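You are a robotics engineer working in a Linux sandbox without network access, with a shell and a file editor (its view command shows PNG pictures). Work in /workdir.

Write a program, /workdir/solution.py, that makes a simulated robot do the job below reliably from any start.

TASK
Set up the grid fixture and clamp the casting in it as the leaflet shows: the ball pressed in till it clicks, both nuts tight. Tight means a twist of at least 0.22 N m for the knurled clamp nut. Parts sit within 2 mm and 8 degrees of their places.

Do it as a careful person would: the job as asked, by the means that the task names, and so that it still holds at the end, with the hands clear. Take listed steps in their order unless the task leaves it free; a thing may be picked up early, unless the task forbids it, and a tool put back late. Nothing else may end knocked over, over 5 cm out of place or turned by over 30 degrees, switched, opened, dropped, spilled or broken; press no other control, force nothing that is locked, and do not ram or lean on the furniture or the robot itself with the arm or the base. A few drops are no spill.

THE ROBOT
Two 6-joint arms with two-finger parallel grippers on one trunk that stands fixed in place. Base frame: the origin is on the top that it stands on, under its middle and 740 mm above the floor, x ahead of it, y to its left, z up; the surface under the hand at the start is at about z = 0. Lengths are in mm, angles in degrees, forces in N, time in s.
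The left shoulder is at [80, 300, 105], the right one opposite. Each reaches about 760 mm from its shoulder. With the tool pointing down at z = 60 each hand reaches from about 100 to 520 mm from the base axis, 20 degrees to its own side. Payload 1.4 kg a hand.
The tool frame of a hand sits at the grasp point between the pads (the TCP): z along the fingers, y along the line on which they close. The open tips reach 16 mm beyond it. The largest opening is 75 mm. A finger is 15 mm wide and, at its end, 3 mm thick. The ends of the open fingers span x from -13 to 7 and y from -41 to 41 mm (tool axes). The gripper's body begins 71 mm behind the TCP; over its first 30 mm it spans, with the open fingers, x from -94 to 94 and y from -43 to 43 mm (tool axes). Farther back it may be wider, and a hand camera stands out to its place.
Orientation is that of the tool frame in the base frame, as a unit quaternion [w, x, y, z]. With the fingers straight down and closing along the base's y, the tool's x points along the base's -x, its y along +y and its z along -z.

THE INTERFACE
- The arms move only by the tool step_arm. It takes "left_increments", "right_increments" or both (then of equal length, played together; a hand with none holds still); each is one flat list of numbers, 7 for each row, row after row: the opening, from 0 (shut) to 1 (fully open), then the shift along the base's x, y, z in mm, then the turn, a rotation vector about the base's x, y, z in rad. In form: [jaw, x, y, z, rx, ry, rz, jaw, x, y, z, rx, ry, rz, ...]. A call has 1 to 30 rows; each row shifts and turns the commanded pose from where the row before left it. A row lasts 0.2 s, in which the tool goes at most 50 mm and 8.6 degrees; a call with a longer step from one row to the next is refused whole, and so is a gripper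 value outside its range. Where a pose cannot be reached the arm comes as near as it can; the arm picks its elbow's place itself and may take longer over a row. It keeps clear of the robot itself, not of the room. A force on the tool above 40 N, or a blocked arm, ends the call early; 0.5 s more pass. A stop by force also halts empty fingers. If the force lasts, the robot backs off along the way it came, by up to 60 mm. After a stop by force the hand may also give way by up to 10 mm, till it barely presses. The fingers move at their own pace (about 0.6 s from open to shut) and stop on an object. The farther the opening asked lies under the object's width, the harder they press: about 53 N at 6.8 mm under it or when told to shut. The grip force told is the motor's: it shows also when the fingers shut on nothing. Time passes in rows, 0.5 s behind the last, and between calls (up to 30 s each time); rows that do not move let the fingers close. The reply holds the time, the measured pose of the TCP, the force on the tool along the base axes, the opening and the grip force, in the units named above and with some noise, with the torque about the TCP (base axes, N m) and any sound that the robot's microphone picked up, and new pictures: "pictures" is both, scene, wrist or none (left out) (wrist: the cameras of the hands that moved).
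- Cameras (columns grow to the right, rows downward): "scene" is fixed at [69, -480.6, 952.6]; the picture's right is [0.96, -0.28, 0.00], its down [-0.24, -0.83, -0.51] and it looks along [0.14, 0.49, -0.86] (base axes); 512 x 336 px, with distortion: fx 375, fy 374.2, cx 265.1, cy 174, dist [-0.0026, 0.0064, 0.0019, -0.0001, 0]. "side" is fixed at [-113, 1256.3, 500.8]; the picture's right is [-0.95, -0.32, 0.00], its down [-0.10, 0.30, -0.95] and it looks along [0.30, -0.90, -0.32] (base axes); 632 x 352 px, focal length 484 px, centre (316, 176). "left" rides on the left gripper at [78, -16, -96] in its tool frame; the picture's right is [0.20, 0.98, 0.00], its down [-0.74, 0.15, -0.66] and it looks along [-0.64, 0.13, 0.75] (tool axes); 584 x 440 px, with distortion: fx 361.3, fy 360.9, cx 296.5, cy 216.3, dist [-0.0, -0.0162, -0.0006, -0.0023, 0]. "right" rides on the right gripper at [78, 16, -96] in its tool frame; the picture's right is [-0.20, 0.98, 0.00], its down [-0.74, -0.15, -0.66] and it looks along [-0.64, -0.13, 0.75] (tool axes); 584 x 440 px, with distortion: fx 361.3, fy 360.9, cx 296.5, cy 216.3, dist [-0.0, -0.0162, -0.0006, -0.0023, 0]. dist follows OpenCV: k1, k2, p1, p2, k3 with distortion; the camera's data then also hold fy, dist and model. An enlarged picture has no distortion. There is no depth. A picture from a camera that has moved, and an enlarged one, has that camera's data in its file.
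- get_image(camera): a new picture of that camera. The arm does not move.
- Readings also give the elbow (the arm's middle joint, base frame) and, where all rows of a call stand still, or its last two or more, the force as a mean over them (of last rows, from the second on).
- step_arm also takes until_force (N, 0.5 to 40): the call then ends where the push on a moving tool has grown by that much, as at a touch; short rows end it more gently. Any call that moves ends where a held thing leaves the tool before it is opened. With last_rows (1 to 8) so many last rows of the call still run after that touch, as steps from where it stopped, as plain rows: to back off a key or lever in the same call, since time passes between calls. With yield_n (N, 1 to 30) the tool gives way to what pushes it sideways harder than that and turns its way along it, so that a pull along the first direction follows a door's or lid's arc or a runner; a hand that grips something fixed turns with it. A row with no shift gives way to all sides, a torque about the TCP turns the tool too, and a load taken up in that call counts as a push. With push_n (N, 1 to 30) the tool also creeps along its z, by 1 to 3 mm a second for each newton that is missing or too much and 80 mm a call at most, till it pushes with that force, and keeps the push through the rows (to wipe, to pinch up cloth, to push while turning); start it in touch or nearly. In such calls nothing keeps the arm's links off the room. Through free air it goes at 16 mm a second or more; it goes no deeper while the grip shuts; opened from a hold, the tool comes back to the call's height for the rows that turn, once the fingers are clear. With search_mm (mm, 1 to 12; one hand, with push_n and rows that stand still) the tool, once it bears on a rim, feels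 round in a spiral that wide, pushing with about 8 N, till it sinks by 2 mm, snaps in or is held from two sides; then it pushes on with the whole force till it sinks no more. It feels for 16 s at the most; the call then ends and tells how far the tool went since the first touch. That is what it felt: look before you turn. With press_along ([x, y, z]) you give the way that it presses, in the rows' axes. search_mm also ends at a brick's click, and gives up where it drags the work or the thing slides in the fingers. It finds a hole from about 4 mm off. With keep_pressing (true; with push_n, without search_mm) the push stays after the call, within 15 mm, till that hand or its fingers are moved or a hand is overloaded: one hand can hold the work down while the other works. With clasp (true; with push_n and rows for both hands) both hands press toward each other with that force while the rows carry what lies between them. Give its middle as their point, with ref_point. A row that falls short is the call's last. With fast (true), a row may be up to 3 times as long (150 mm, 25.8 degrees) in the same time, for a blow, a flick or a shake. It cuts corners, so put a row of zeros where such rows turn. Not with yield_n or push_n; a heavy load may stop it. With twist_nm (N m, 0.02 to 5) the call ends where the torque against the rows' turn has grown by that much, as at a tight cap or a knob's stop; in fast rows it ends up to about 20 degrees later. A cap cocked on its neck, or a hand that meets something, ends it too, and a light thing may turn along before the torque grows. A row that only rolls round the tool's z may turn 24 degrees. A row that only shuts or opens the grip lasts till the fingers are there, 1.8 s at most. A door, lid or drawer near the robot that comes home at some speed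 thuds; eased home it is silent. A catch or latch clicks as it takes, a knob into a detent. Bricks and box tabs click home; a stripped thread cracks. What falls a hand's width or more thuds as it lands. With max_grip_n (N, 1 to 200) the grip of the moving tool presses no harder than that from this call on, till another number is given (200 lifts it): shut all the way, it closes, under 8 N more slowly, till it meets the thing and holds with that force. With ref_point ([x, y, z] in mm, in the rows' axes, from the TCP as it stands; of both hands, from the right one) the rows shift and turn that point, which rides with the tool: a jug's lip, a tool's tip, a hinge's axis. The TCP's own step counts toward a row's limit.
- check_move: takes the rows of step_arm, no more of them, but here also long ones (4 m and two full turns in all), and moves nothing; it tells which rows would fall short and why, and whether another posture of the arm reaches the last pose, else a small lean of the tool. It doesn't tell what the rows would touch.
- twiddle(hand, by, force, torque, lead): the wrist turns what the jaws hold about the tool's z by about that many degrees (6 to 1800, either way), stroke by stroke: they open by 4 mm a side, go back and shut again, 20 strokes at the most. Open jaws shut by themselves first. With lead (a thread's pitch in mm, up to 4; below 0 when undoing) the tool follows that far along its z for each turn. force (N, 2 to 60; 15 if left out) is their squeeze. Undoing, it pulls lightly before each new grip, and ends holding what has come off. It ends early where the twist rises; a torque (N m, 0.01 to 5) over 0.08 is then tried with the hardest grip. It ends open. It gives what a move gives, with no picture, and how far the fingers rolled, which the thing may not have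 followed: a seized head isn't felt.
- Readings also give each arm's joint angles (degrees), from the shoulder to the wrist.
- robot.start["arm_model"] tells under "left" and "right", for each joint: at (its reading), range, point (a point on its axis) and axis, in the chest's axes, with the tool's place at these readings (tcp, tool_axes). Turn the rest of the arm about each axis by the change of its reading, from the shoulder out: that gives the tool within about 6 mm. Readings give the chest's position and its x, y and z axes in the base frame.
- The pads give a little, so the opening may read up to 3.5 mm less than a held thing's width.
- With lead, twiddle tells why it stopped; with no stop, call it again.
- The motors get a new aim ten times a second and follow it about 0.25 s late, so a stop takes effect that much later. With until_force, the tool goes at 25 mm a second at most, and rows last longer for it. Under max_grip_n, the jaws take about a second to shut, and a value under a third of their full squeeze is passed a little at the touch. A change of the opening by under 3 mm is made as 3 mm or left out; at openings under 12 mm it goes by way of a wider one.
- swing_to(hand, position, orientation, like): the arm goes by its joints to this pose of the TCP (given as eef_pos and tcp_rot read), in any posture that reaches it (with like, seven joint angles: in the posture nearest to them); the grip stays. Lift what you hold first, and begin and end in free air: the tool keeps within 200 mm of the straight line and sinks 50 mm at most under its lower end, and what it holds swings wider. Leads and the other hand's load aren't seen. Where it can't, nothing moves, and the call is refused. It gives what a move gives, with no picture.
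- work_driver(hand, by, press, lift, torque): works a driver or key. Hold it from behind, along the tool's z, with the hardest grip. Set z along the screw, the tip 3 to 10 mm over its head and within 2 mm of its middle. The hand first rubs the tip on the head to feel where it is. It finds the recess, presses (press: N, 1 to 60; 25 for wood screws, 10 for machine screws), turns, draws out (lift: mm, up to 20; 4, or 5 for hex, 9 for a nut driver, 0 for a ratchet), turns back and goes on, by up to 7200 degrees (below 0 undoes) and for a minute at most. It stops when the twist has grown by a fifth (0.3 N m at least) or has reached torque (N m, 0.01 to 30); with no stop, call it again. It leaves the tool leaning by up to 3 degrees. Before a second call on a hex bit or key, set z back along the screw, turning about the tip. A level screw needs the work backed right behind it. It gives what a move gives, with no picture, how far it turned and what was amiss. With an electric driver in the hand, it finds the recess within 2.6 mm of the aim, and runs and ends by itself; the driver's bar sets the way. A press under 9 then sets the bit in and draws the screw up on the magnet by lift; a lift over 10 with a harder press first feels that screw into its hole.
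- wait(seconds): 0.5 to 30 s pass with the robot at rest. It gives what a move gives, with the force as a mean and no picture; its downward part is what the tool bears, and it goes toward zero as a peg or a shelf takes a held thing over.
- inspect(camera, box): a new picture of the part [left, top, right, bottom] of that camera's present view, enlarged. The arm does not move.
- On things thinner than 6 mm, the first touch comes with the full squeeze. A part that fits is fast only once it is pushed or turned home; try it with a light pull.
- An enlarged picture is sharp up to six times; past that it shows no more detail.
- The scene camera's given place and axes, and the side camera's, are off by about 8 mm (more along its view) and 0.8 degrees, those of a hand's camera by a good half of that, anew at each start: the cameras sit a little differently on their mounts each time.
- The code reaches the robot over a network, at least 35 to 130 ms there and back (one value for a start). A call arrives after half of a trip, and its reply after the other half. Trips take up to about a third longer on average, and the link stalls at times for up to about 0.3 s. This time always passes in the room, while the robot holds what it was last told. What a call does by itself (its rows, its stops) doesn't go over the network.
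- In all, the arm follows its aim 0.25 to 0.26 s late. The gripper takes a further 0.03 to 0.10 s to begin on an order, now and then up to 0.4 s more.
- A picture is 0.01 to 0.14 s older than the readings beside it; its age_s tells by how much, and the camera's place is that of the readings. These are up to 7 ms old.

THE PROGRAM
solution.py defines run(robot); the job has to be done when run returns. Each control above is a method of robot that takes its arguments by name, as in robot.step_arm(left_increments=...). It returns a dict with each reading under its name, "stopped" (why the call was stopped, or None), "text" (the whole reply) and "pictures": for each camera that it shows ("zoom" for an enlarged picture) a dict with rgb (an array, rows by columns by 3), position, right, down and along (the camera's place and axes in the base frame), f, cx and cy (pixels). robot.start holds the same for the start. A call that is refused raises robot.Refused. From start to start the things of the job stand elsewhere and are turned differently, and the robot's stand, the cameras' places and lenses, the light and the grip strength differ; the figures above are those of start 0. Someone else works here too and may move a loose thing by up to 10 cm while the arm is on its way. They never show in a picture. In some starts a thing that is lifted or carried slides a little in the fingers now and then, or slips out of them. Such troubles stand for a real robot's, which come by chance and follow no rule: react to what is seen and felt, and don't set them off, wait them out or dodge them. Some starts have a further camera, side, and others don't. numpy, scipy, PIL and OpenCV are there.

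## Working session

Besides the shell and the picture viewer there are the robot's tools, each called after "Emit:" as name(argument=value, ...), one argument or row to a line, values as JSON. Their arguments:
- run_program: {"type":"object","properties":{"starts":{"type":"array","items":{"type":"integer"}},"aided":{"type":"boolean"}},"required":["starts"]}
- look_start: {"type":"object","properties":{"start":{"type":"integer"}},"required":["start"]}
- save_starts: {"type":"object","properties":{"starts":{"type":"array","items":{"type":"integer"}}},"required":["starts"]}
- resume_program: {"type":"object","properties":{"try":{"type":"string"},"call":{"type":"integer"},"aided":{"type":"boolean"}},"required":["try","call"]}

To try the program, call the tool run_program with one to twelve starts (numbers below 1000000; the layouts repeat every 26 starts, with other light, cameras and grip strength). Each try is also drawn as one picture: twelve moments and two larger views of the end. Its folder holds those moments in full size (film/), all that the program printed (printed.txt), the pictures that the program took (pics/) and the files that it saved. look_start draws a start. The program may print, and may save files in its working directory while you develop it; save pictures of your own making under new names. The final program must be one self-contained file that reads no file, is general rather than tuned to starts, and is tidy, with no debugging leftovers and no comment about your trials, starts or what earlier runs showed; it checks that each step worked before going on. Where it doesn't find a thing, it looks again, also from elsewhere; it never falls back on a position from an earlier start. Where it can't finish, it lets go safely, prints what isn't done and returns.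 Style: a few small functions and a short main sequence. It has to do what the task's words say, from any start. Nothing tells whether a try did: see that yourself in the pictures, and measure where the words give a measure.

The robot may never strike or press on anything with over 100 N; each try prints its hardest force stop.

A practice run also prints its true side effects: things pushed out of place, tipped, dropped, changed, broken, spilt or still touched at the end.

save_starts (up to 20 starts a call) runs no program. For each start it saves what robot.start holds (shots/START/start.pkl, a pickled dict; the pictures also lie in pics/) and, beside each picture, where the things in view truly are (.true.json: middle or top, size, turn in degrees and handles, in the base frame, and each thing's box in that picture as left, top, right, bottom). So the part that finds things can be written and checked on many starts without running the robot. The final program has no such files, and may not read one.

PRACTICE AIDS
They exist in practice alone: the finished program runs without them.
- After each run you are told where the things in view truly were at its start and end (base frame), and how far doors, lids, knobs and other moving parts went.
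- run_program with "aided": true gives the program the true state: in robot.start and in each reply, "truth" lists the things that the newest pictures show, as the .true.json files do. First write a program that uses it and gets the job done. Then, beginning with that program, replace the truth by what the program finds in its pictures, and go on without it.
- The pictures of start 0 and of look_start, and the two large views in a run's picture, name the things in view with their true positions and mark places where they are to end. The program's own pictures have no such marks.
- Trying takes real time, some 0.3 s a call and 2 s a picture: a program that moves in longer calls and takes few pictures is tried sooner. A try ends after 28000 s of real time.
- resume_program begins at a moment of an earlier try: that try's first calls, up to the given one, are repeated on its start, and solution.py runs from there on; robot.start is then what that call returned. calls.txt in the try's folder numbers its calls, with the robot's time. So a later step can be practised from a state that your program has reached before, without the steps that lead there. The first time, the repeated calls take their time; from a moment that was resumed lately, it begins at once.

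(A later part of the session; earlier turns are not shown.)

```bash
cd /workdir/dev; ls; wc -l src/*; cat src/00_head.py src/10_shapes.py src/20_parts.py
```

```text
base0.py
base1.py
build.py
c17_1.pkl
c17_11.pkl
c17_12.pkl
c17_13.pkl
c17_14.pkl
c17_16.pkl
c17_17.pkl
c17_5.pkl
c17_7.pkl
c17_8.pkl
cal0.pkl
cal_all.pkl
d17.py
det_1.pkl
det_11.pkl
det_12.pkl
det_13.pkl
det_14.pkl
det_16.pkl
det_17.pkl
det_5.pkl
det_7.pkl
det_8.pkl
exp
fake.py
fit0.py
fit1.py
fit2.py
ideal.py
kin0.py
kin1.py
lib.py
m10.pkl
mont.py
off.py
pnp0.py
rec.py
src
src_v1
src_v2
t1.py
t10.py
t11.py
t12.py
t13.py
t14.py
t15.py
t16.py
t17.py
t18.py
t19.py
t2.py
t20.py
t21.py
t22.py
t23.py
t24.py
t25.py
t26.py
t27.py
t28.py
t29.py
t3.py
t30.py
t31.py
t32.py
t33.py
t34.py
t35.py
t36.py
t37.py
t38.py
t4.py
t5.py
t6.py
t7.py
t8.py
t9.py
v.png
w_1.pkl
w_11.pkl
w_12.pkl
w_13.pkl
w_14.pkl
w_16.pkl
w_17.pkl
w_5.pkl
w_7.pkl
w_8.pkl
   80 src/00_head.py
  121 src/10_shapes.py
  122 src/20_parts.py
  151 src/30_picture.py
  148 src/40_kin.py
   56 src/50_plate.py
   61 src/55_spot.py
  153 src/60_arm.py
  200 src/70_cell.py
  108 src/80_plan.py
 1200 total
"""Sets up the grid fixture and clamps the casting in it, in the leaflet's order.

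The plate's hole grid calibrates both arms. Every part is measured in the hand
camera before it is gripped, again in the fingers, and once more in its place.
Poses are 4 x 4 matrices, lengths mm and angles radians; the table is z = 0.
"""
import itertools
from dataclasses import dataclass, field

import cv2
import numpy as np
from scipy.spatial.transform import Rotation

DEG = np.pi / 180
X, Y, Z = np.eye(3)
CHANCE = np.random.default_rng(0)


class Trouble(Exception):
    """A step did not work."""


# ---------------------------------------------------------------- geometry

def shift(*offset):
    offset = np.asarray(offset[0] if len(offset) == 1 else offset, float)
    pose = np.tile(np.eye(4), offset.shape[:-1] + (1, 1))
    pose[..., :3, 3] = offset
    return pose


def turn(axis, angle):
    """Rotation about the x (0), y (1) or z (2) axis; takes arrays of angles."""
    pose = np.tile(np.eye(4), np.shape(angle) + (1, 1))
    i, j = (axis + 1) % 3, (axis + 2) % 3
    pose[..., i, i] = pose[..., j, j] = np.cos(angle)
    pose[..., j, i] = np.sin(angle)
    pose[..., i, j] = -np.sin(angle)
    return pose


def motion(twist):
    """Pose from a shift and a rotation vector."""
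    pose = shift(twist[:3])
    pose[:3, :3] = Rotation.from_rotvec(twist[3:]).as_matrix()
    return pose


def difference(pose, origin):
    """The shift and rotation vector, in the outer frame, that lead from origin to pose."""
    rotation = Rotation.from_matrix(pose[:3, :3] @ origin[:3, :3].T)
    return np.r_[pose[:3, 3] - origin[:3, 3], rotation.as_rotvec()]


def nudged(pose, twist):
    """The inverse of difference."""
    return shift(pose[:3, 3]) @ motion(twist) @ shift(-pose[:3, 3]) @ pose


def apply(pose, points):
    return np.asarray(points, float) @ np.swapaxes(pose[..., :3, :3], -1, -2) + (
        pose[..., None, :3, 3] if pose.ndim > 2 else pose[:3, 3])


def unit(vector):
    return vector / (np.linalg.norm(vector, axis=-1, keepdims=True) + 1e-12)


def heading(vector):
    return np.arctan2(vector[1], vector[0])


def wrapped(angle):
    return (angle + np.pi) % (2 * np.pi) - np.pi


inv, norm = np.linalg.inv, np.linalg.norm
DOWN = turn(1, np.pi)


# ---------------------------------------------------------------- shapes

class Solid:
    """A convex body between two polygons, with the paint that the camera sees."""

    def __init__(self, low, high, paint):
        self.rings, self.paint = np.array([low, high], float), paint
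        self.points = self.rings.reshape(-1, 3)
        self.centre, self.top = self.points.mean(0), self.points[:, 2].max()
        self.radius = norm(self.points - self.centre, axis=1).max()
        low, high = self.rings
        sides = np.cross(np.roll(low + high, -1, 0) - low - high, high - low)
        caps = [np.cross(ring[1] - ring[0], ring[2] - ring[1]) for ring in self.rings]
        anchors = np.vstack([low, low[:1], high[:1]])
        normals = unit(np.vstack([sides, *caps]))
        self.normals = normals * np.sign(((anchors - self.centre) * normals).sum(1))[:, None]
        self.offsets = (anchors * self.normals).sum(1)

    def edges(self, eye):
        """The ends of the edges that face the eye, and whether each is on the outline."""
        lit = self.normals @ eye > self.offsets
        sides, (low, high) = lit[:-2], self.rings
        starts = np.vstack([low, high, low])
        ends = np.vstack([np.roll(low, -1, 0), np.roll(high, -1, 0), high])
        outline = np.r_[sides != lit[-2], sides != lit[-1], sides != np.roll(sides, 1)]
        crease = np.r_[sides & lit[-2], sides & lit[-1], np.zeros(len(low), bool)]
        keep = outline | crease
        return starts[keep], ends[keep], outline[keep]

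    def hides(self, points, eye, grow=0.0):
        rate = (eye - points) @ self.normals.T + 1e-12
        limit = (self.offsets + grow - points @ self.normals.T) / rate
        enter = np.where(rate < 0, limit, 0).max(1)
        return np.maximum(enter, 0) < np.where(rate > 0, limit, 1).min(1)

    def moved(self, pose):
        return Solid(*apply(pose, self.rings), self.paint)

    def distance(self, points):
        """At least how far the hull of the points lies outside; they run along the last axis but one."""
        return ((points @ self.normals.T).min(-2) - self.offsets).max(-1)


class Sphere(Solid):
    """A steel ball on the z axis."""

    def __init__(self, radius, z):
        super().__init__(circle(0.8 * radius, z - 0.6 * radius), circle(0.8 * radius, z + 0.6 * radius), "steel")

    def edges(self, eye):
        axes = np.linalg.svd([eye - self.centre])[2]
        ring = self.centre + circle(self.radius, 0) @ axes[::-1]
        return ring, np.roll(ring, -1, 0), np.ones(len(ring), bool)


def gaps_between(solids, poses, obstacles, far=40.0):
    """For each pose of the solids, the least gap to an obstacle, up to far."""
    gaps, backs = np.full(len(poses), far), inv(poses)
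    for solid in solids:
        centres, points = apply(poses, [solid.centre]), apply(poses, solid.points)
        for other in obstacles:
            near = other.distance(centres) - solid.radius < gaps
            if near.any():
                gap = np.maximum(other.distance(points[near]), solid.distance(apply(backs[near], other.points)))
                gaps[near] = np.minimum(gaps[near], gap)
    return gaps


def circle(radius, z, at=(0, 0), count=36):
    angles = np.arange(count) * 2 * np.pi / count
    return np.c_[at[0] + radius * np.cos(angles), at[1] + radius * np.sin(angles), [z] * count]


def rod(radius, low, high, paint="unseen", at=(0, 0), top_radius=None):
    count = 12 if paint == "unseen" else 36
    return Solid(circle(radius, low, at, count), circle(top_radius or radius, high, at, count), paint)


def prism(outline, low, high, paint="unseen"):
    return Solid(*[np.c_[outline, [z] * len(outline)] for z in (low, high)], paint)


def box(half_x, half_y, low, high, at=(0, 0)):
    return prism(np.array([(1, 1), (-1, 1), (-1, -1), (1, -1)]) * (half_x, half_y) + at, low, high)


def spot(radius, z, paint, at=(0, 0), count=24):
    """A round mark, such as a hole, on a face that looks up."""
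    return circle(radius, z, at, count), paint


@dataclass
class Shape:
    solids: list
    spots: list = field(default_factory=list)

    def edge_points(self, eye, screens, spacing):
        """Points on the visible edges, their tangents, a point inside for each, and the paint."""
        groups = []
        for solid in self.solids:
            starts, ends, outline = solid.edges(eye)
            crease = "unseen" if solid.paint in ("unseen", "finger") else "steel"
            groups.append((starts, ends, solid.centre, np.where(outline, solid.paint, crease)))
        for ring, paint in self.spots:
            if eye[2] > ring[0, 2]:
                groups.append((ring, np.roll(ring, -1, 0), ring.mean(0), np.full(len(ring), paint)))
        starts, ends, paints = (np.concatenate([group[i] for group in groups]) for i in (0, 1, 3))
        insides = np.vstack([np.tile(group[2], (len(group[0]), 1)) for group in groups])
        counts = np.ceil(norm(ends - starts, axis=1) / spacing).astype(int)
        index = np.repeat(np.arange(len(counts)), counts)
        share = (np.arange(len(index)) - (np.cumsum(counts) - counts)[index] + 0.5) / counts[index]
        points = starts[index] + share[:, None] * (ends - starts)[index]
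        seen = paints[index] != "unseen"
        for solid in self.solids:
            seen[seen] = ~solid.hides(points[seen], eye, -0.1)
        for solid in screens:
            seen[seen] = ~solid.hides(points[seen], eye, 0.7)
        index = index[seen]
        return points[seen], unit(ends - starts)[index], insides[index], paints[index]


# ---------------------------------------------------------------- the things

PITCH, TOP, SHANK = 30.0, 22.0, 14.0
RINGS = {"yellow": [(-2, 0), (0, -1), (2, 0)], "blue": [(-1, 1), (1, 1)],
         "red": [(-4, 0), (4, 0)], "green": [(3, -2)]}
STUDS, STUD_TOP = [(-3, 0), (3, 0)], 42.0
HOLES = np.array([(i, j) for i in range(-4, 5) for j in range(-2, 3) if (i, j) not in STUDS])
PLATE = Shape([box(140, 80, -TOP, 0), box(160, 12, -TOP, 0)]
              + [rod(4.2, 0, STUD_TOP, at=PITCH * np.array(at)) for at in STUDS],
              [spot(5.1, 0, "dark", at, 16) for at in PITCH * HOLES])
TABLE, BLOCK = box(2000, 2000, -200, 0), box(95, 46, 0, 18)
WALL, CLUTTER = box(2000, 200, -TOP, 900, (0, 610)), box(2000, 2000, 0, 85)
STANDS = [rod(62, 0, 70), rod(45, 0, 600, at=(-15, 0))] + [
    solid for y in (300, -300) for solid in (rod(55, 0, 170, at=(60, y)), box(37, 101, 0, 8, (60, y)))]
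UPPER_ARM, FOREARM = box(38, 40, -264, 30), box(60, 40, -30, 275, (-30, 0))
WRIST = box(65, 32, -215, -135, (-32, 0))


def tent(half_width):
    """A standing card such as the leaflet; its foot lies along x and it leans towards y."""
    return Solid(box(half_width, 100, 0, 1, (0, 100)).rings[0],
                 box(half_width, 35, 270, 271, (0, 165)).rings[0], "unseen")


@dataclass(eq=False)
class Kind:
    """A sort of part. Its frame's z is up and its origin lies on the face that it is seated on."""
    name: str
    paint: str
    shape: Shape
    hull: list
    rests: list        # the poses in which it can lie on the bench
    places: list       # its poses on the plate
    width: float       # between the fingers
    grip: tuple        # the point between the fingertips
    entry: float       # how far above its place it first meets something
    round: bool = True

    @property
    def opening(self):
        return self.width + (20 if self is STRAP else 15)


def peg(name, paint, radius, height, head):
    """A part with a steel shank for a ringed hole, a painted body and a steel head."""
    top = max(solid.top for solid in head) + 3 * (paint == "green")
    solids = [rod(4, -SHANK, 1 - SHANK, "steel", top_radius=5), rod(5, 1 - SHANK, 0, "steel"),
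              rod(radius, 0, height, paint), *head]
    rests = [shift(0, 0, SHANK), shift(0, 0, radius) @ turn(1, np.pi / 2)]
    if paint == "yellow":
        rests.append(shift(0, 0, top) @ DOWN)
    return Kind(name, paint, Shape(solids), [rod(5, -SHANK, 0), rod(radius, 0, top)], rests,
                [shift(PITCH * i, PITCH * j, 0) for i, j in RINGS[paint]], 2 * radius, (0, 0, 7), SHANK)


def mirrored(half):
    return half + [(x, -y) for x, y in half[::-1]]


FLANGE = [(y, x) for x, y in mirrored([(-41, 18), (-13, 71), (13, 71), (41, 38)])]
BAR = mirrored([(-41, 12), (22, 12), (34, 6)])
PAD = peg("rest pad", "yellow", 11, 11.2, [rod(8.3, 11.2, 13.7, "steel")])
PIN = peg("locating pin", "blue", 9, 13, [rod(4, 13, 24.5, "steel"), rod(4, 24.5, 27, "steel", top_radius=1.5)])
POST = peg("heel post", "red", 9, 21, [rod(4, 21, 27, "steel"), rod(4, 27, 29, "steel", top_radius=2.7)])
BALL = peg("tooling ball", "green", 9, 12.2, [rod(3.6, 12.2, 19, "steel"), Sphere(8, 26)])
CASTING = Kind("casting", "dark",
               Shape([prism(FLANGE, 0, 8, "dark"), rod(22, 8, 26, "dark")],
                     [spot(15, 26, "dark"), spot(21.8, 26, "bright", count=36)]
                     + [spot(radius, 8, paint, (x, 30)) for x in (-30, 30)
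                        for radius, paint in ((4.4, "dark"), (8.2, "bright"))]),
               [prism(FLANGE, 0, 8), rod(22, 8, 26)], [np.eye(4)], [shift(0, 0, 14)], 44, (0, 0, 16), 13, False)
STRAP = Kind("strap clamp", "dark", Shape([prism(BAR, 0, 12, "dark")], [spot(4.6, 12, "dark", (x, 0)) for x in (-30, 0)]),
             [prism(BAR, 0, 12)], [np.eye(4)], [shift(-90, 0, 21), shift(90, 0, 21) @ turn(2, np.pi)],
             24, (-10, 0, 7), STUD_TOP - 21, False)
NUT = Kind("clamp nut", "brass", Shape([rod(9.9, 0, 8.5, "brass"), rod(15.8, 8.5, 19.3, "brass")], [spot(4.3, 20, "dark")]),
           [rod(16, 0, 20)], [np.eye(4), shift(0, 0, 16) @ turn(1, np.pi / 2), shift(0, 0, 20) @ DOWN],
           [shift(-90, 0, 40), shift(90, 0, 40)], 32, (0, 0, 14), STUD_TOP - 40)
PEGS = [PAD, PIN, POST, BALL]
KINDS = PEGS + [CASTING, STRAP, NUT]


@dataclass(eq=False)
class Part:
    kind: Kind
    pose: np.ndarray
    support: float = 0.0
    place: np.ndarray = None  # on the plate, once the part is seated

    @property
    def seated(self):
        return self.place is not None

    @property
    def body(self):
        return apply(self.pose, self.kind.grip)

    @property
    def hull(self):
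        return [solid.moved(self.pose) for solid in self.kind.hull]


def fingers(width):
    """The two fingers in the tool frame."""
    solids = []
    for side in (1, -1):
        rings = [[(x, side * (width / 2 + y), z) for x, y in
                  ((front, inner), (front, outer), (back, outer), (back, inner))]
                 for z, back, front, inner, outer in
                 ((16, -6, 6.5, 0, 3), (-9, -28, 7, 0.7, 7.5), (-40, -55, 7.5, 1.7, 18),
                  (-49, -75, 7.5, 2, 21), (-53, -95, 7.5, 2, 22))]
        solids += [Solid(low, high, "unseen" if low[0][2] < 0 else "finger")
                   for low, high in zip(rings, rings[1:])]
    return solids


def hand(side, width):
    """The fingers, the gripper's body, its motor and the camera on its stalk."""
    return fingers(width) + [box(51, max(42, width / 2 + 22), -86, -53, (-44, 0)),
                             rod(30, -200, -86, at=(-44, 0)), box(55, 10, -127, -100, (30, -10 * side)),
                             rod(16, -121, -91, at=(87, -18 * side))]
```

```bash
cd /workdir/dev; cat src/30_picture.py src/40_kin.py
```

```text
# ---------------------------------------------------------------- pictures

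HUES = {"red": (358, 22, 0.36), "yellow": (52, 15, 0.38), "brass": (54, 16, 0.36),
        "blue": (216, 22, 0.36), "green": (136, 24, 0.3), "wood": (35, 15, 0.24)}
BENCH = np.array([0.87, 1.0, 0.89])


def greyness(rgb):
    """From -1 for the bench's green to 1 for steel, paper and black."""
    return np.clip((0.045 - np.log(rgb + 4) @ np.float32([-0.5, 1, -0.5])) / 0.035, -1, 1)


def likeness(rgb, paint):
    """How well colours fit a paint: from 0 to 1 for a hue, else by their brightness."""
    if paint not in HUES:
        brightness = 1.5 * np.log(rgb.sum(-1) + 20)
        return brightness if paint == "bright" else 0.2 * greyness(rgb) - brightness
    hsv = cv2.cvtColor(np.ascontiguousarray(rgb, np.float32), cv2.COLOR_RGB2HSV)
    hue, width, saturation = HUES[paint]
    off = np.abs((hsv[..., 0] - hue + 180) % 360 - 180)
    chroma = hsv[..., 1] * hsv[..., 2] / (hsv[..., 2] + 4)
    return np.clip((width - off) / 8 + 0.5, 0, 1) * np.clip((chroma - saturation) / 0.16 + 0.5, 0, 1)


def balance(rgb):
    """The gains that give the green bench its known colour."""
    colours = rgb.reshape(-1, 3) + 1.0
    colours = colours[colours[:, 1] > 60] / colours[colours[:, 1] > 60, 1:2]
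    return BENCH / np.median(colours[(colours[:, 0] < 0.97) & (colours.sum(1) < 2.86)], 0)


class Picture:
    """An undistorted, colour-balanced picture with the camera's pose and the solids in its way."""

    def __init__(self, data, gains):
        self.pose, self.screens, self.focal = np.eye(4), [], data["f"]
        self.lens = np.array([[data["f"], 0, data["cx"] - 0.5],
                              [0, data.get("fy", data["f"]), data["cy"] - 0.5], [0, 0, 1]])
        rgb = data["rgb"].astype(np.float32)
        self.size = np.array(rgb.shape[1::-1])
        if data.get("dist") is not None:
            maps = cv2.initUndistortRectifyMap(self.lens, np.array(data["dist"], float), None,
                                               self.lens, tuple(self.size), cv2.CV_32FC1)
            rgb = cv2.remap(rgb, *maps, cv2.INTER_LINEAR, borderMode=cv2.BORDER_REPLICATE)
        self.rgb = cv2.GaussianBlur(rgb * np.float32(gains), (0, 0), 0.6)

    @property
    def eye(self):
        return self.pose[:3, 3]

    def project(self, points):
        local = (points - self.eye) @ self.pose[:3, :3] @ self.lens.T
        return local[..., :2] / np.maximum(local[..., 2:], 1.0)

    def on_level(self, pixels, z):
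        """Where the rays through these pixels meet the height z."""
        pixels = np.asarray(pixels, float)
        rays = np.concatenate([pixels, np.ones(pixels.shape[:-1] + (1,))], -1)
        rays = rays @ inv(self.lens).T @ self.pose[:3, :3].T
        return self.eye + rays * (z - self.eye[2]) / np.minimum(rays[..., 2:], -1e-3)

    def holds(self, pixels, border=2):
        return ((pixels > border) & (pixels < self.size - 1 - border)).all(-1)

    def shows(self, points, screens, border=3):
        """Whether these points are in plain view, near enough and not seen too flatly."""
        rays = self.eye - points
        seen = self.holds(self.project(points), border) & (norm(rays, axis=-1) < np.minimum(540, 1.8 * rays[..., 2]))
        for solid in self.screens + screens:
            seen[seen] = ~solid.hides(points[seen], self.eye, 5)
        return seen

    def sample(self, pixels):
        return cv2.remap(self.rgb, np.float32(pixels), None, cv2.INTER_LINEAR,
                         borderMode=cv2.BORDER_REPLICATE)

    def scale(self, point):
        """Pixels to a millimetre at this point."""
        return self.focal / max((point - self.eye) @ self.pose[:3, 2], 1.0)

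    def grain(self, point):
        """The finest detail worth looking for at this point, in mm."""
        return max(1 / self.scale(point), 0.22)


@dataclass
class Fit:
    pose: np.ndarray
    support: float = 0.0       # the share of the model's edges that the picture bears out
    count: int = 0
    weight: np.ndarray = None  # the inverse covariance of a nudge of the pose


def find_edges(picture, shape, pose, reach):
    """How many grains the picture's edges lie outside the model's, and how a nudge moves those."""
    back = inv(pose)
    screens = [solid.moved(back) for solid in picture.screens]
    grain = picture.grain(pose[:3, 3])
    points, tangents, insides, paints = shape.edge_points(apply(back, picture.eye), screens, 3.5 * grain)
    pixel = grain * picture.scale(pose[:3, 3])
    points, tangents, insides = apply(pose, points), tangents @ pose[:3, :3].T, apply(pose, insides)
    pixels = picture.project(points)
    normals = unit(picture.project(points + 0.1 * tangents) - pixels) @ [[0, 1], [-1, 0]]
    normals *= np.sign(((pixels - picture.project(insides)) * normals).sum(1))[:, None]
    keep = picture.holds(pixels, 4)
    if keep.sum() < 12:
        return None
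    points, pixels, normals, paints = points[keep], pixels[keep], normals[keep], paints[keep]
    steps = np.arange(-np.ceil(reach) - 3, np.ceil(reach) + 4)
    colours = picture.sample(pixels[:, None] + normals[:, None] * steps[:, None] * pixel)
    slope = norm(colours[:, 3:-1] - colours[:, 1:-3], axis=2)
    score = np.sqrt(slope / (colours[:, 2:-2].sum(2) + 60))
    for paint in set(paints) - {"steel"}:
        fits = likeness(colours[paints == paint], paint)
        score[paints == paint] *= np.clip(1.5 * (fits[:, :-4] - fits[:, 4:]), 0, 1)
    before, middle, after = slope[:, :-2], slope[:, 1:-1], slope[:, 2:]
    score = score[:, 1:-1] * ((middle >= before) & (middle > after))
    best = (np.arange(len(score)), (score / (1 + (steps[3:-3] / reach) ** 2)).argmax(1))
    bend = np.minimum((before - 2 * middle + after)[best], -1e-6)
    gaps = steps[3:-3][best[1]] + np.clip(0.5 * (before - after)[best] / bend, -0.5, 0.5)
    trust = np.clip(score[best] / 0.15 - 0.7, 0, 1) * np.where(paints == "steel", 0.4, 1.0)
    along = np.stack([((picture.project(points + 0.01 * axis) - pixels) * normals).sum(1) / 0.01 / pixel
                      for axis in np.eye(3)], 1)
    return gaps, np.c_[along, np.cross(points - pose[:3, 3], along)], trust, paints


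def fit_pose(picture, shape, guess, slack, reach=3.0, axes=np.eye(4)):
    """Moves a shape onto its edges in the picture, starting within reach mm of them.

    slack tells how far the guess may be off: three shifts and three turns, in these axes.
    """
    axes = np.kron(np.eye(2), axes[:3, :3])
    pose, stiffness = guess, axes @ np.diag(np.array(slack, float) ** -2) @ axes.T
    first = np.clip(reach / picture.grain(guess[:3, 3]), 2.5, 45)
    for reach in np.r_[np.geomspace(first, 2.5, 5), 2]:
        edges = find_edges(picture, shape, pose, reach)
        if edges is None:
            return Fit(guess)
        gaps, rates, trust, paints = edges
        step, spread = np.zeros(6), 0.25 * reach
        for _ in range(4):
            share = trust / (1 + ((gaps - rates @ step) / (2 * spread)) ** 2) ** 2
            weighted = rates.T * share / spread ** 2 * min(1, 60 / len(gaps))
            step = np.linalg.solve(weighted @ rates + stiffness,
                                   weighted @ gaps - stiffness @ difference(pose, guess))
        pose = nudged(pose, step)
    met = trust * (np.abs(gaps - rates @ step) < 1.1)
    support = met.sum() / np.where(paints == "steel", 0.4, 1.0).sum()
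    return Fit(pose, support, int((met > 0.3).sum()), weighted @ rates)


# ---------------------------------------------------------------- kinematics

LIMITS = DEG * np.array([[-145, -88, 30, -88, -80, -118], [145, 118, 175, 88, 80, 118]])
# An arm's errors: its base (5), joint zeros, joint play, joint sag and camera mount (6 each).
ERROR_SIZES = np.r_[[3] * 3, [1.2 * DEG] * 2, DEG * np.array([2, 1.5, 1.5, 3, 2, 3]),
                    [0.12 * DEG] * 6, [0.4 * DEG] * 6, [4] * 3, [0.5 * DEG] * 3]


def shoulder(side):
    return np.array([60, 300 * side, 105.0])


def links(side, q):
    """The frames of the elbow, the wrist and the tool."""
    elbow = shift(shoulder(side)) @ turn(2, q[..., 0]) @ shift(20, 0, 0)
    elbow = elbow @ turn(1, q[..., 1]) @ shift(0, 0, 264)
    wrist = elbow @ turn(1, q[..., 2]) @ shift(-60, 0, 245) @ turn(1, q[..., 3]) @ shift(0, 0, 74)
    return elbow, wrist, wrist @ turn(0, q[..., 4]) @ turn(2, q[..., 5]) @ shift(44, 0, 166.3)


def joints_for(side, tool, stretch=0.99):
    """The joint angles that give a tool pose; NaN beyond the arm's length."""
    x, y, z = np.moveaxis((tool @ [-44, 0, -166.3, 1])[..., :3] - shoulder(side), -1, 0)
    yaw = np.arctan2(y, x)
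    local = turn(2, -yaw) @ tool
    pitch = np.arctan2(local[..., 0, 2], local[..., 2, 2]) % (2 * np.pi)
    out, up = np.hypot(x, y) - 20 - 74 * np.sin(pitch), z - 74 * np.cos(pitch)
    forearm = np.hypot(60, 245)
    cosine = (out ** 2 + up ** 2 - 264 ** 2 - forearm ** 2) / (2 * 264 * forearm)
    bend = np.arccos(np.where(np.abs(cosine) < stretch, cosine, np.nan))
    lift = np.arctan2(out, up) - np.arctan2(forearm * np.sin(bend), 264 + forearm * cosine)
    bend = bend + np.arctan2(60, 245)
    return np.stack([yaw, lift, bend, pitch - lift - bend, np.arcsin(np.clip(-local[..., 1, 2], -1, 1)),
                     np.arctan2(local[..., 1, 0], local[..., 1, 1])], -1)


def joint_room(q):
    """How far the joints are from their limits and from bringing the wrist over the shoulder."""
    out = 20 + np.sin(np.cumsum(q[..., 1:4], -1) - [0, 0.24, 0]) @ [264, 252, 74]
    room = np.minimum(q - LIMITS[0], LIMITS[1] - q).min(-1)
    return np.nan_to_num(np.minimum(room, (out - 70) / 300), nan=-1.0)


def nominal_mount(side):
    mount = shift(78.2, -16.3 * side, -96.4)
    mount[:3, :3] = Rotation.from_matrix([[0.2032 * side, -0.7386, -0.6428],
                                          [0.9791, 0.1534 * side, 0.1333 * side],
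                                          [0, -0.6565, 0.7544]]).as_matrix()
    return mount


def true_base(side, errors):
    tilt = turn(0, errors[..., 3]) @ turn(1, errors[..., 4])
    return shift(shoulder(side) + errors[..., :3]) @ tilt @ shift(-shoulder(side))


def joint_errors(errors, q, lead=0.0):
    """True less read joint angles; lead tells which way each motor was last driven."""
    slopes = np.sin(np.cumsum(q[..., 1:4], -1) - [0, 0.24, 0])
    none = np.zeros(q.shape[:-1])
    load = np.stack([none, 0.7 * (slopes[..., 0] + slopes[..., 1]), slopes[..., 1], slopes[..., 2],
                     np.sin(q[..., 4]), none], -1)
    return errors[..., 5:11] + errors[..., 11:17] * lead + errors[..., 17:23] * load


def true_tool(side, errors, q, lead=0.0):
    return true_base(side, errors) @ links(side, q + joint_errors(errors, q, lead))[2]


def true_mount(side, errors):
    tilt = turn(0, errors[..., 26]) @ turn(1, errors[..., 27]) @ turn(2, errors[..., 28])
    return nominal_mount(side) @ shift(errors[..., 23:26]) @ tilt


def small_twists(poses):
    """Shift and rotation vector of poses that lie near the identity."""
    spin = (poses - np.swapaxes(poses, -1, -2))[..., [2, 0, 1], [1, 2, 0]] / 2
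    return np.concatenate([poses[..., :3, 3], spin], -1)


def in_camera(picture, fit, noise):
    """A fit as the camera's pose in the thing's frame, with a matrix that whitens its error."""
    back = picture.pose[:3, :3].T
    lever = np.cross(np.eye(3), picture.eye - fit.pose[:3, 3]).T
    rates = np.block([[back, back @ lever], [0 * back, back]])
    spread = rates @ inv(fit.weight + np.diag([1e-3] * 3 + [1] * 3)) @ rates.T
    return inv(fit.pose) @ picture.pose, np.linalg.cholesky(inv(spread + np.diag(noise) ** 2)).T


class Calibration:
    """Both arms' errors and the plate's place, fitted to views of the plate."""

    NOISE = np.array([0.35] * 3 + [0.08 * DEG] * 3)

    def __init__(self):
        self.values, self.plate_known = np.zeros(2 * len(ERROR_SIZES) + 3), False
        self.sizes = np.r_[ERROR_SIZES, ERROR_SIZES, 100, 100, 1]
        self.priors, self.views = self.values.copy(), {1: [], -1: []}

    def errors(self, side, values=None):
        values = self.values if values is None else values
        return values[..., :len(ERROR_SIZES)] if side > 0 else values[..., len(ERROR_SIZES):-3]

    def plate(self, values=None):
        values = self.values if values is None else values
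        return shift(values[..., -3:] * [1, 1, 0] + TOP * Z) @ turn(2, values[..., -1])

    def place(self, picture):
        """Gives a picture its camera's pose, as now reckoned."""
        errors = self.errors(picture.side)
        picture.tool = true_tool(picture.side, errors, *picture.joints)
        picture.pose = picture.tool @ true_mount(picture.side, errors)
        picture.screens = [solid.moved(picture.tool) for solid in fingers(picture.width)]
        return picture

    def add_view(self, picture, fit):
        if not self.plate_known:
            self.values[-3:] = self.priors[-3:] = *fit.pose[:2, 3], heading(fit.pose[:, 0])
            self.plate_known = True
        self.views[picture.side].append((*picture.joints, *in_camera(picture, fit, self.NOISE)))
        self.solve()

    def pin_plate(self):
        """Keeps the plate where it is now reckoned, so that places found so far stay valid."""
        self.priors[-3:], self.sizes[-3:] = self.values[-3:], (0.01, 0.01, 1e-4)

    def misfits(self, values):
        """Whitened errors, six to an observation, for each row of values."""
        rows, values = [], values[:, None]
        for side in (1, -1):
            if self.views[side]:
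                errors = self.errors(side, values)
                q, lead, seen, whiten = map(np.array, zip(*self.views[side]))
                off = inv(self.plate(values) @ seen) @ true_tool(side, errors, q, lead) @ true_mount(side, errors)
                rows.append((whiten @ small_twists(off)[..., None])[..., 0])
        return np.concatenate(rows, 1)

    def solve(self, rounds=2):
        steps = np.diag(self.sizes * 1e-3)
        for done in range(rounds):
            misfits = self.misfits(self.values + np.vstack([0 * steps[0], steps]))
            sizes = norm(misfits[0], axis=1, keepdims=True)
            misfits = (misfits / np.hypot(1, sizes / max(5, 2 * np.median(sizes)))).reshape(len(misfits), -1)
            rates = (misfits[1:] - misfits[0]) / 1e-3
            pull = rates @ misfits[0] + (self.values - self.priors) / self.sizes
            self.values = self.values - self.sizes * np.linalg.solve(rates @ rates.T + np.eye(len(rates)), pull)
```

```bash
cd /workdir/dev; cat src/50_plate.py src/55_spot.py src/60_arm.py
```

```text
# ---------------------------------------------------------------- finding the plate

def dark_holes(picture):
    """The middles of dark ellipses in the picture, and the colour of the ring round each."""
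    value = picture.rgb.max(2)
    around = cv2.morphologyEx(value, cv2.MORPH_CLOSE, np.ones((41, 41), np.uint8))
    middles, rings = [], []
    for outline in cv2.findContours(np.uint8(value < 0.62 * around), cv2.RETR_LIST, cv2.CHAIN_APPROX_NONE)[0]:
        if len(outline) < 10 or not picture.holds(outline, 1).all():
            continue
        middle, (short, long), _ = cv2.fitEllipse(outline)
        if short > max(2, 0.3 * long) and abs(cv2.contourArea(outline) / (np.pi / 4 * short * long) - 1) < 0.08:
            colours = picture.sample(middle + 2.1 * (outline - np.array(middle)))
            fits = [paint for paint in RINGS if likeness(colours, paint).mean() > 0.4]
            middles.append(middle)
            rings.append(fits[0] if fits else "")
    return np.array(middles).reshape(-1, 2), np.array(rings, str)


def grow_grid(flat, rings, cells, seed):
    """Spreads a guess of the holes' grid cells out from a seed; gives the matches."""
    paints = np.array([next((p for p in RINGS if tuple(hole) in RINGS[p]), "") for hole in HOLES])
    for radius, limit in ((1.6, 0.3), (2.5, 0.3), (4, 0.25), (9, 0.2), (9, 0.1)):
        gaps = norm(cells[:, None] - HOLES, axis=2)
        nearest = gaps.argmin(1)
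        good = (gaps.min(1) < limit) & (norm(cells - seed, axis=1) < radius) & (paints[nearest] == rings)
        if good.sum() < 4 + radius // 2:
            return np.zeros(len(flat), bool), None
        if radius < 3:
            basis = np.c_[flat, np.ones(len(flat))]
            cells = basis @ np.linalg.lstsq(basis[good], HOLES[nearest[good]], rcond=None)[0]
        elif (mapping := cv2.findHomography(flat[good], np.float64(HOLES[nearest[good]]))[0]) is not None:
            cells = cv2.perspectiveTransform(flat[None], mapping)[0]
    return good, HOLES[nearest]


def spot_plate(picture):
    """The plate's pose from its holes and coloured rings alone, or None."""
    pixels, rings = dark_holes(picture)
    flat = picture.on_level(pixels, TOP)[:, :2]
    places = flat @ [1, 1j]
    best, match = 0, None
    for i in np.flatnonzero(rings != ""):
        steps = [step for step in places - places[i] if 0.7 < abs(step) / PITCH < 1.25]
        for step, seed, quarter in itertools.product(steps[:2], RINGS[rings[i]], (1, 1j, -1, -1j)):
            cells = (places - places[i]) / step * quarter + complex(*seed)
            good, holes = grow_grid(flat, rings, np.c_[cells.real, cells.imag], seed)
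            if good.sum() > max(best, 13) and (rings[good] != "").sum() >= 4:
                best, match = good.sum(), (PITCH * np.c_[holes[good], np.zeros(good.sum())], pixels[good])
    if match is None:
        return None
    _, rotation, position = cv2.solvePnP(*match, picture.lens, None, flags=cv2.SOLVEPNP_IPPE)
    pose = picture.pose @ motion(np.r_[position.ravel(), rotation.ravel()])
    return pose if pose[2, 2] > 0.95 else None


# ---------------------------------------------------------------- finding loose things

STEP = 3.0
CHART = np.stack(np.meshgrid(np.arange(-546, 547, STEP), np.arange(-345, 330, STEP), [-TOP]), -1)[:, :, 0]
STILL = 1e-3  # the slack of what is known not to move


def match_outline(evidence, solid, angles, least):
    """Poses on the chart, best first, where the evidence fills a solid's outline but not the band round it."""
    half, scores = int(solid.radius / STEP) + 6, []
    for angle in angles:
        corners = apply(turn(2, angle), solid.rings[0])[:, :2] / STEP + half
        inside = cv2.fillConvexPoly(np.zeros((2 * half + 1,) * 2, np.float32), np.int32(16 * corners), 1, shift=4)
        band = cv2.dilate(inside, np.ones((9, 9))) - inside
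        scores.append(cv2.filter2D(np.float32(evidence), -1, inside / inside.sum() - band / band.sum(),
                                   borderType=cv2.BORDER_CONSTANT))
    best, angles = np.max(scores, 0), angles[np.argmax(scores, 0)]
    peaks = (best > least) & (best == cv2.dilate(best, np.ones((half, half))))
    return (shift(CHART[peaks]) @ turn(2, angles[peaks]))[np.argsort(-best[peaks])]


def blobs(picture, paint):
    """The middles of the patches of this paint that are about as large as a small part."""
    middles = []
    mask = np.uint8(likeness(picture.rgb, paint) > 0.5)
    for outline in cv2.findContours(mask, cv2.RETR_EXTERNAL, cv2.CHAIN_APPROX_SIMPLE)[0]:
        moments = cv2.moments(cv2.convexHull(outline))
        middle = np.array([moments["m10"], moments["m01"]]) / max(moments["m00"], 1)
        if 60 < moments["m00"] / picture.scale(picture.on_level(middle, 20)) ** 2 < 1600:
            middles.append(middle)
    return np.reshape(middles, (-1, 2))


def postures(kind, picture, pixel, level):
    """The poses in which a round part could rest at this level, or in a hole, with its body at this pixel."""
    poses = []
    for rest in kind.rests + [np.eye(4)] * int(level > 0):
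        for angle in DEG * np.arange(0, 360, 360 if on_end(rest) else 30):
            pose = shift(0, 0, level) @ turn(2, angle) @ rest
            body = apply(pose, kind.grip)
            poses.append(shift(picture.on_level(pixel, body[2]) - body) @ pose)
    return poses


def on_end(pose):
    return abs(pose[2, 2]) > 0.5


def best_fit(picture, kind, guesses, reach):
    """The part that best bears out one of these guesses, or its reverse; upright ones are favoured."""
    if not kind.round:
        points = kind.hull[0].points
        guesses = guesses + [guess @ shift((points.min(0) + points.max(0)) * [1, 1, 0]) @ turn(2, np.pi)
                             for guess in guesses]
    parts = []
    for guess in guesses:
        tilt, spin = (STILL, STILL if kind.round else 0.3) if on_end(guess) else (0.03, 0.3)
        fit = fit_pose(picture, kind.shape, guess, [6, 6, 0.7, tilt, tilt, spin], reach)
        odd = kind is not BALL and guess[2, 2] < 0.5
        parts.append(Part(kind, fit.pose, fit.support * fit.count / (fit.count + 2) - 0.1 * odd))
    return max(parts, key=lambda part: part.support)
# ---------------------------------------------------------------- moving an arm

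DITHER = DEG * np.array([0.5, 1, -1, 1, 0.8, 0.5])  # about the joints' dead bands
OPEN = 75.0


def raised(tool, heights):
    return shift(np.multiply.outer(heights, Z)) @ tool


class Arm:
    """One arm: its last readings, its motors' aim and the part that it holds."""

    def __init__(self, robot, side, calibration):
        self.robot, self.side, self.calibration = robot, side, calibration
        self.name = "left" if side > 0 else "right"
        self.reading, self.opening, self.clicked = robot.start, OPEN, False
        self.part, self.held = None, None  # held is the part's pose in the tool frame
        self.aim, self.rest = self.joints, DEG * np.array([65 * side, -15, 88, 76, 0, 0])
        self.gains = balance(robot.start["pictures"][self.name]["rgb"])

    def read(self, key):
        return np.array(self.reading[f"{self.name}_{key}"], float)

    @property
    def errors(self):
        return self.calibration.errors(self.side)

    @property
    def joints(self):
        pose = shift(self.read("eef_pos"))
        pose[:3, :3] = Rotation.from_quat(np.roll(self.read("tcp_rot"), -1)).as_matrix()
        return joints_for(self.side, pose, 1.0)

    @property
    def lead(self):
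        return np.clip((self.aim - self.joints) / (0.3 * DEG), -1, 1)

    @property
    def tool(self):
        return true_tool(self.side, self.errors, self.joints, self.lead)

    @property
    def load(self):
        return [solid.moved(self.held) for solid in self.part.kind.hull] if self.part else []

    def joints_at(self, tools):
        q = joints_for(self.side, inv(true_base(self.side, self.errors)) @ tools)
        return q - joint_errors(self.errors, q)

    def parked(self):
        """The room that the arm takes at rest, with a margin."""
        elbow, _, tool = links(self.side, self.rest)
        return [box(65, 65, -264, 55).moved(elbow), box(125, 75, -215, 35, (0, 0)).moved(tool),
                box(85, 65, -55, 300, (-30, 0)).moved(elbow @ turn(1, self.rest[2]))]

    def gaps(self, q, obstacles, opening=None, load=None):
        """How far the arm, its hand and its load stay from the obstacles at each row of joint angles."""
        tools, elbows = true_tool(self.side, self.errors, q), links(self.side, q)[0]
        solids = hand(self.side, opening or self.opening) + (self.load if load is None else load)
        return np.min([gaps_between(solids, tools, obstacles),
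                       gaps_between(solids, inv(elbows) @ tools, [UPPER_ARM]),
                       gaps_between([WRIST], tools @ shift(-44, 0, 0) @ turn(2, -q[:, 5]), obstacles),
                       gaps_between([FOREARM], elbows @ turn(1, q[:, 2]), obstacles)], 0)

    def call(self, control, **arguments):
        self.reading = {**self.reading, **getattr(self.robot, control)(**arguments)}
        self.clicked |= any(sound in self.reading["text"] for sound in ("snap", "click"))

    def rows(self, stations, step=35.0):
        """Rows of joint angles from the present aim through the stations."""
        rows = [self.aim]
        for q in stations:
            poses = links(self.side, np.linspace(rows[-1], q, 9))[2]
            rates = 8 * np.array([difference(*pair) for pair in zip(poses[1:], poses)])
            count = max(norm(rates[:, :3], axis=1).max() / step, norm(rates[:, 3:], axis=1).max() / (7.5 * DEG))
            rows.extend(np.linspace(rows[-1], q, int(count) + 2)[1:])
        return np.array(rows[1:])

    def play(self, rows):
        """Steps through rows of joint angles."""
        if not np.isfinite(rows).all():
            raise Trouble(f"the {self.name} arm can't reach that far")
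        for first in range(0, len(rows), 30):
            poses = links(self.side, np.vstack([self.aim, rows[first:first + 30]]))[2]
            steps = [[self.opening / OPEN, *difference(*pair)] for pair in zip(poses[1:], poses)]
            self.call("step_arm", pictures="none", **{f"{self.name}_increments": np.ravel(steps).tolist()})
            if self.reading["stopped"] or "out of reach" in self.reading["text"]:
                self.aim = self.joints
                raise Trouble(f"the {self.name} arm: {self.reading['stopped'] or 'a pose was out of reach'}")
            self.aim = rows[first:first + 30][-1]

    def set_jaws(self, opening):
        self.opening = opening
        self.play(np.array([self.aim] * 4))

    def travel(self, goal, obstacles):
        """Goes to these joint angles, with the arm raised or bent aside as the obstacles need."""
        needed = min(25, self.gaps(np.array([self.aim, goal]), obstacles).min() - 1)
        lifts = np.outer([0, 6, 12, 20, 30], [0, -1, 0, 0, 0, 0])
        sizes = np.outer(np.linspace(8, 30, 80), [0.5, 1, 1, 1, 0.5, 0])
        gap, route = -np.inf, None
        for detour in DEG * np.vstack([lifts, CHANCE.normal(size=(80, 6)) * sizes]):
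            ends = np.clip([self.aim + detour, goal + detour], *(LIMITS + [[4 * DEG], [-4 * DEG]]))
            stations = [*ends, goal] if detour.any() else [goal]
            rows = self.rows(stations, 15)
            if joint_room(rows).min() >= min(0, joint_room(self.aim)):
                gap, route = max((gap, route), (self.gaps(rows, obstacles).min(), stations), key=lambda way: way[0])
            if gap >= needed:
                break
        if gap < min(needed, 8):
            raise Trouble(f"the {self.name} hand has no free way")
        self.play(self.rows(route + [goal]))

    def glide(self, tools, shake=1.0, tail=8):
        """Follows the poses with a tremor that overcomes the joints' friction and dies away at the end."""
        goals = self.joints_at(np.array(tools))
        shakes = np.r_[[shake] * len(goals), np.linspace(shake, 0.35, tail), 0]
        shakes *= (-1) ** np.arange(len(shakes))
        rows = np.vstack([goals, [goals[-1]] * (tail + 1)]) + shakes[:, None] * DITHER
        self.play(np.vstack([self.rows([goals[0]], 10)[:-1], rows]) if np.isfinite(rows).all() else rows)

    def settle(self, tool, tolerance=np.inf):
        """Comes to rest at a near pose in free air, and takes the rest as the new aim."""
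        for _ in range(3):
            self.glide([tool], 1.4, 19)
            self.aim = self.joints
            if norm(self.tool[:3, 3] - tool[:3, 3]) < tolerance:
                break

    def slide(self, tool, start, end, **style):
        """Glides straight up or down between two heights over a pose."""
        self.glide(raised(tool, np.linspace(start, end, int(abs(end - start) / 5) + 2)[1:]), **style)

    def look(self):
        self.call("get_image", camera=self.name)
        return self.picture(self.reading["pictures"][self.name])

    def close_up(self, part):
        """An enlarged picture of a part."""
        whole = self.picture(self.robot.start["pictures"][self.name])
        span = 3 * max(solid.radius for solid in part.kind.hull) + 25
        half = whole.size / 2 * np.clip(span * whole.scale(part.body) / whole.size[1], 1 / 6, 1)
        middle = np.clip(whole.project(part.body), half, whole.size - half)
        self.call("inspect", camera=self.name, box=np.r_[middle - half, middle + half].round().astype(int).tolist())
        return self.picture(self.reading["pictures"]["zoom"])

    def picture(self, data):
        picture = Picture(data, self.gains)
        picture.side, picture.joints, picture.width = self.side, (self.joints, self.lead), self.read("grip_width")
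        return self.calibration.place(picture)
```

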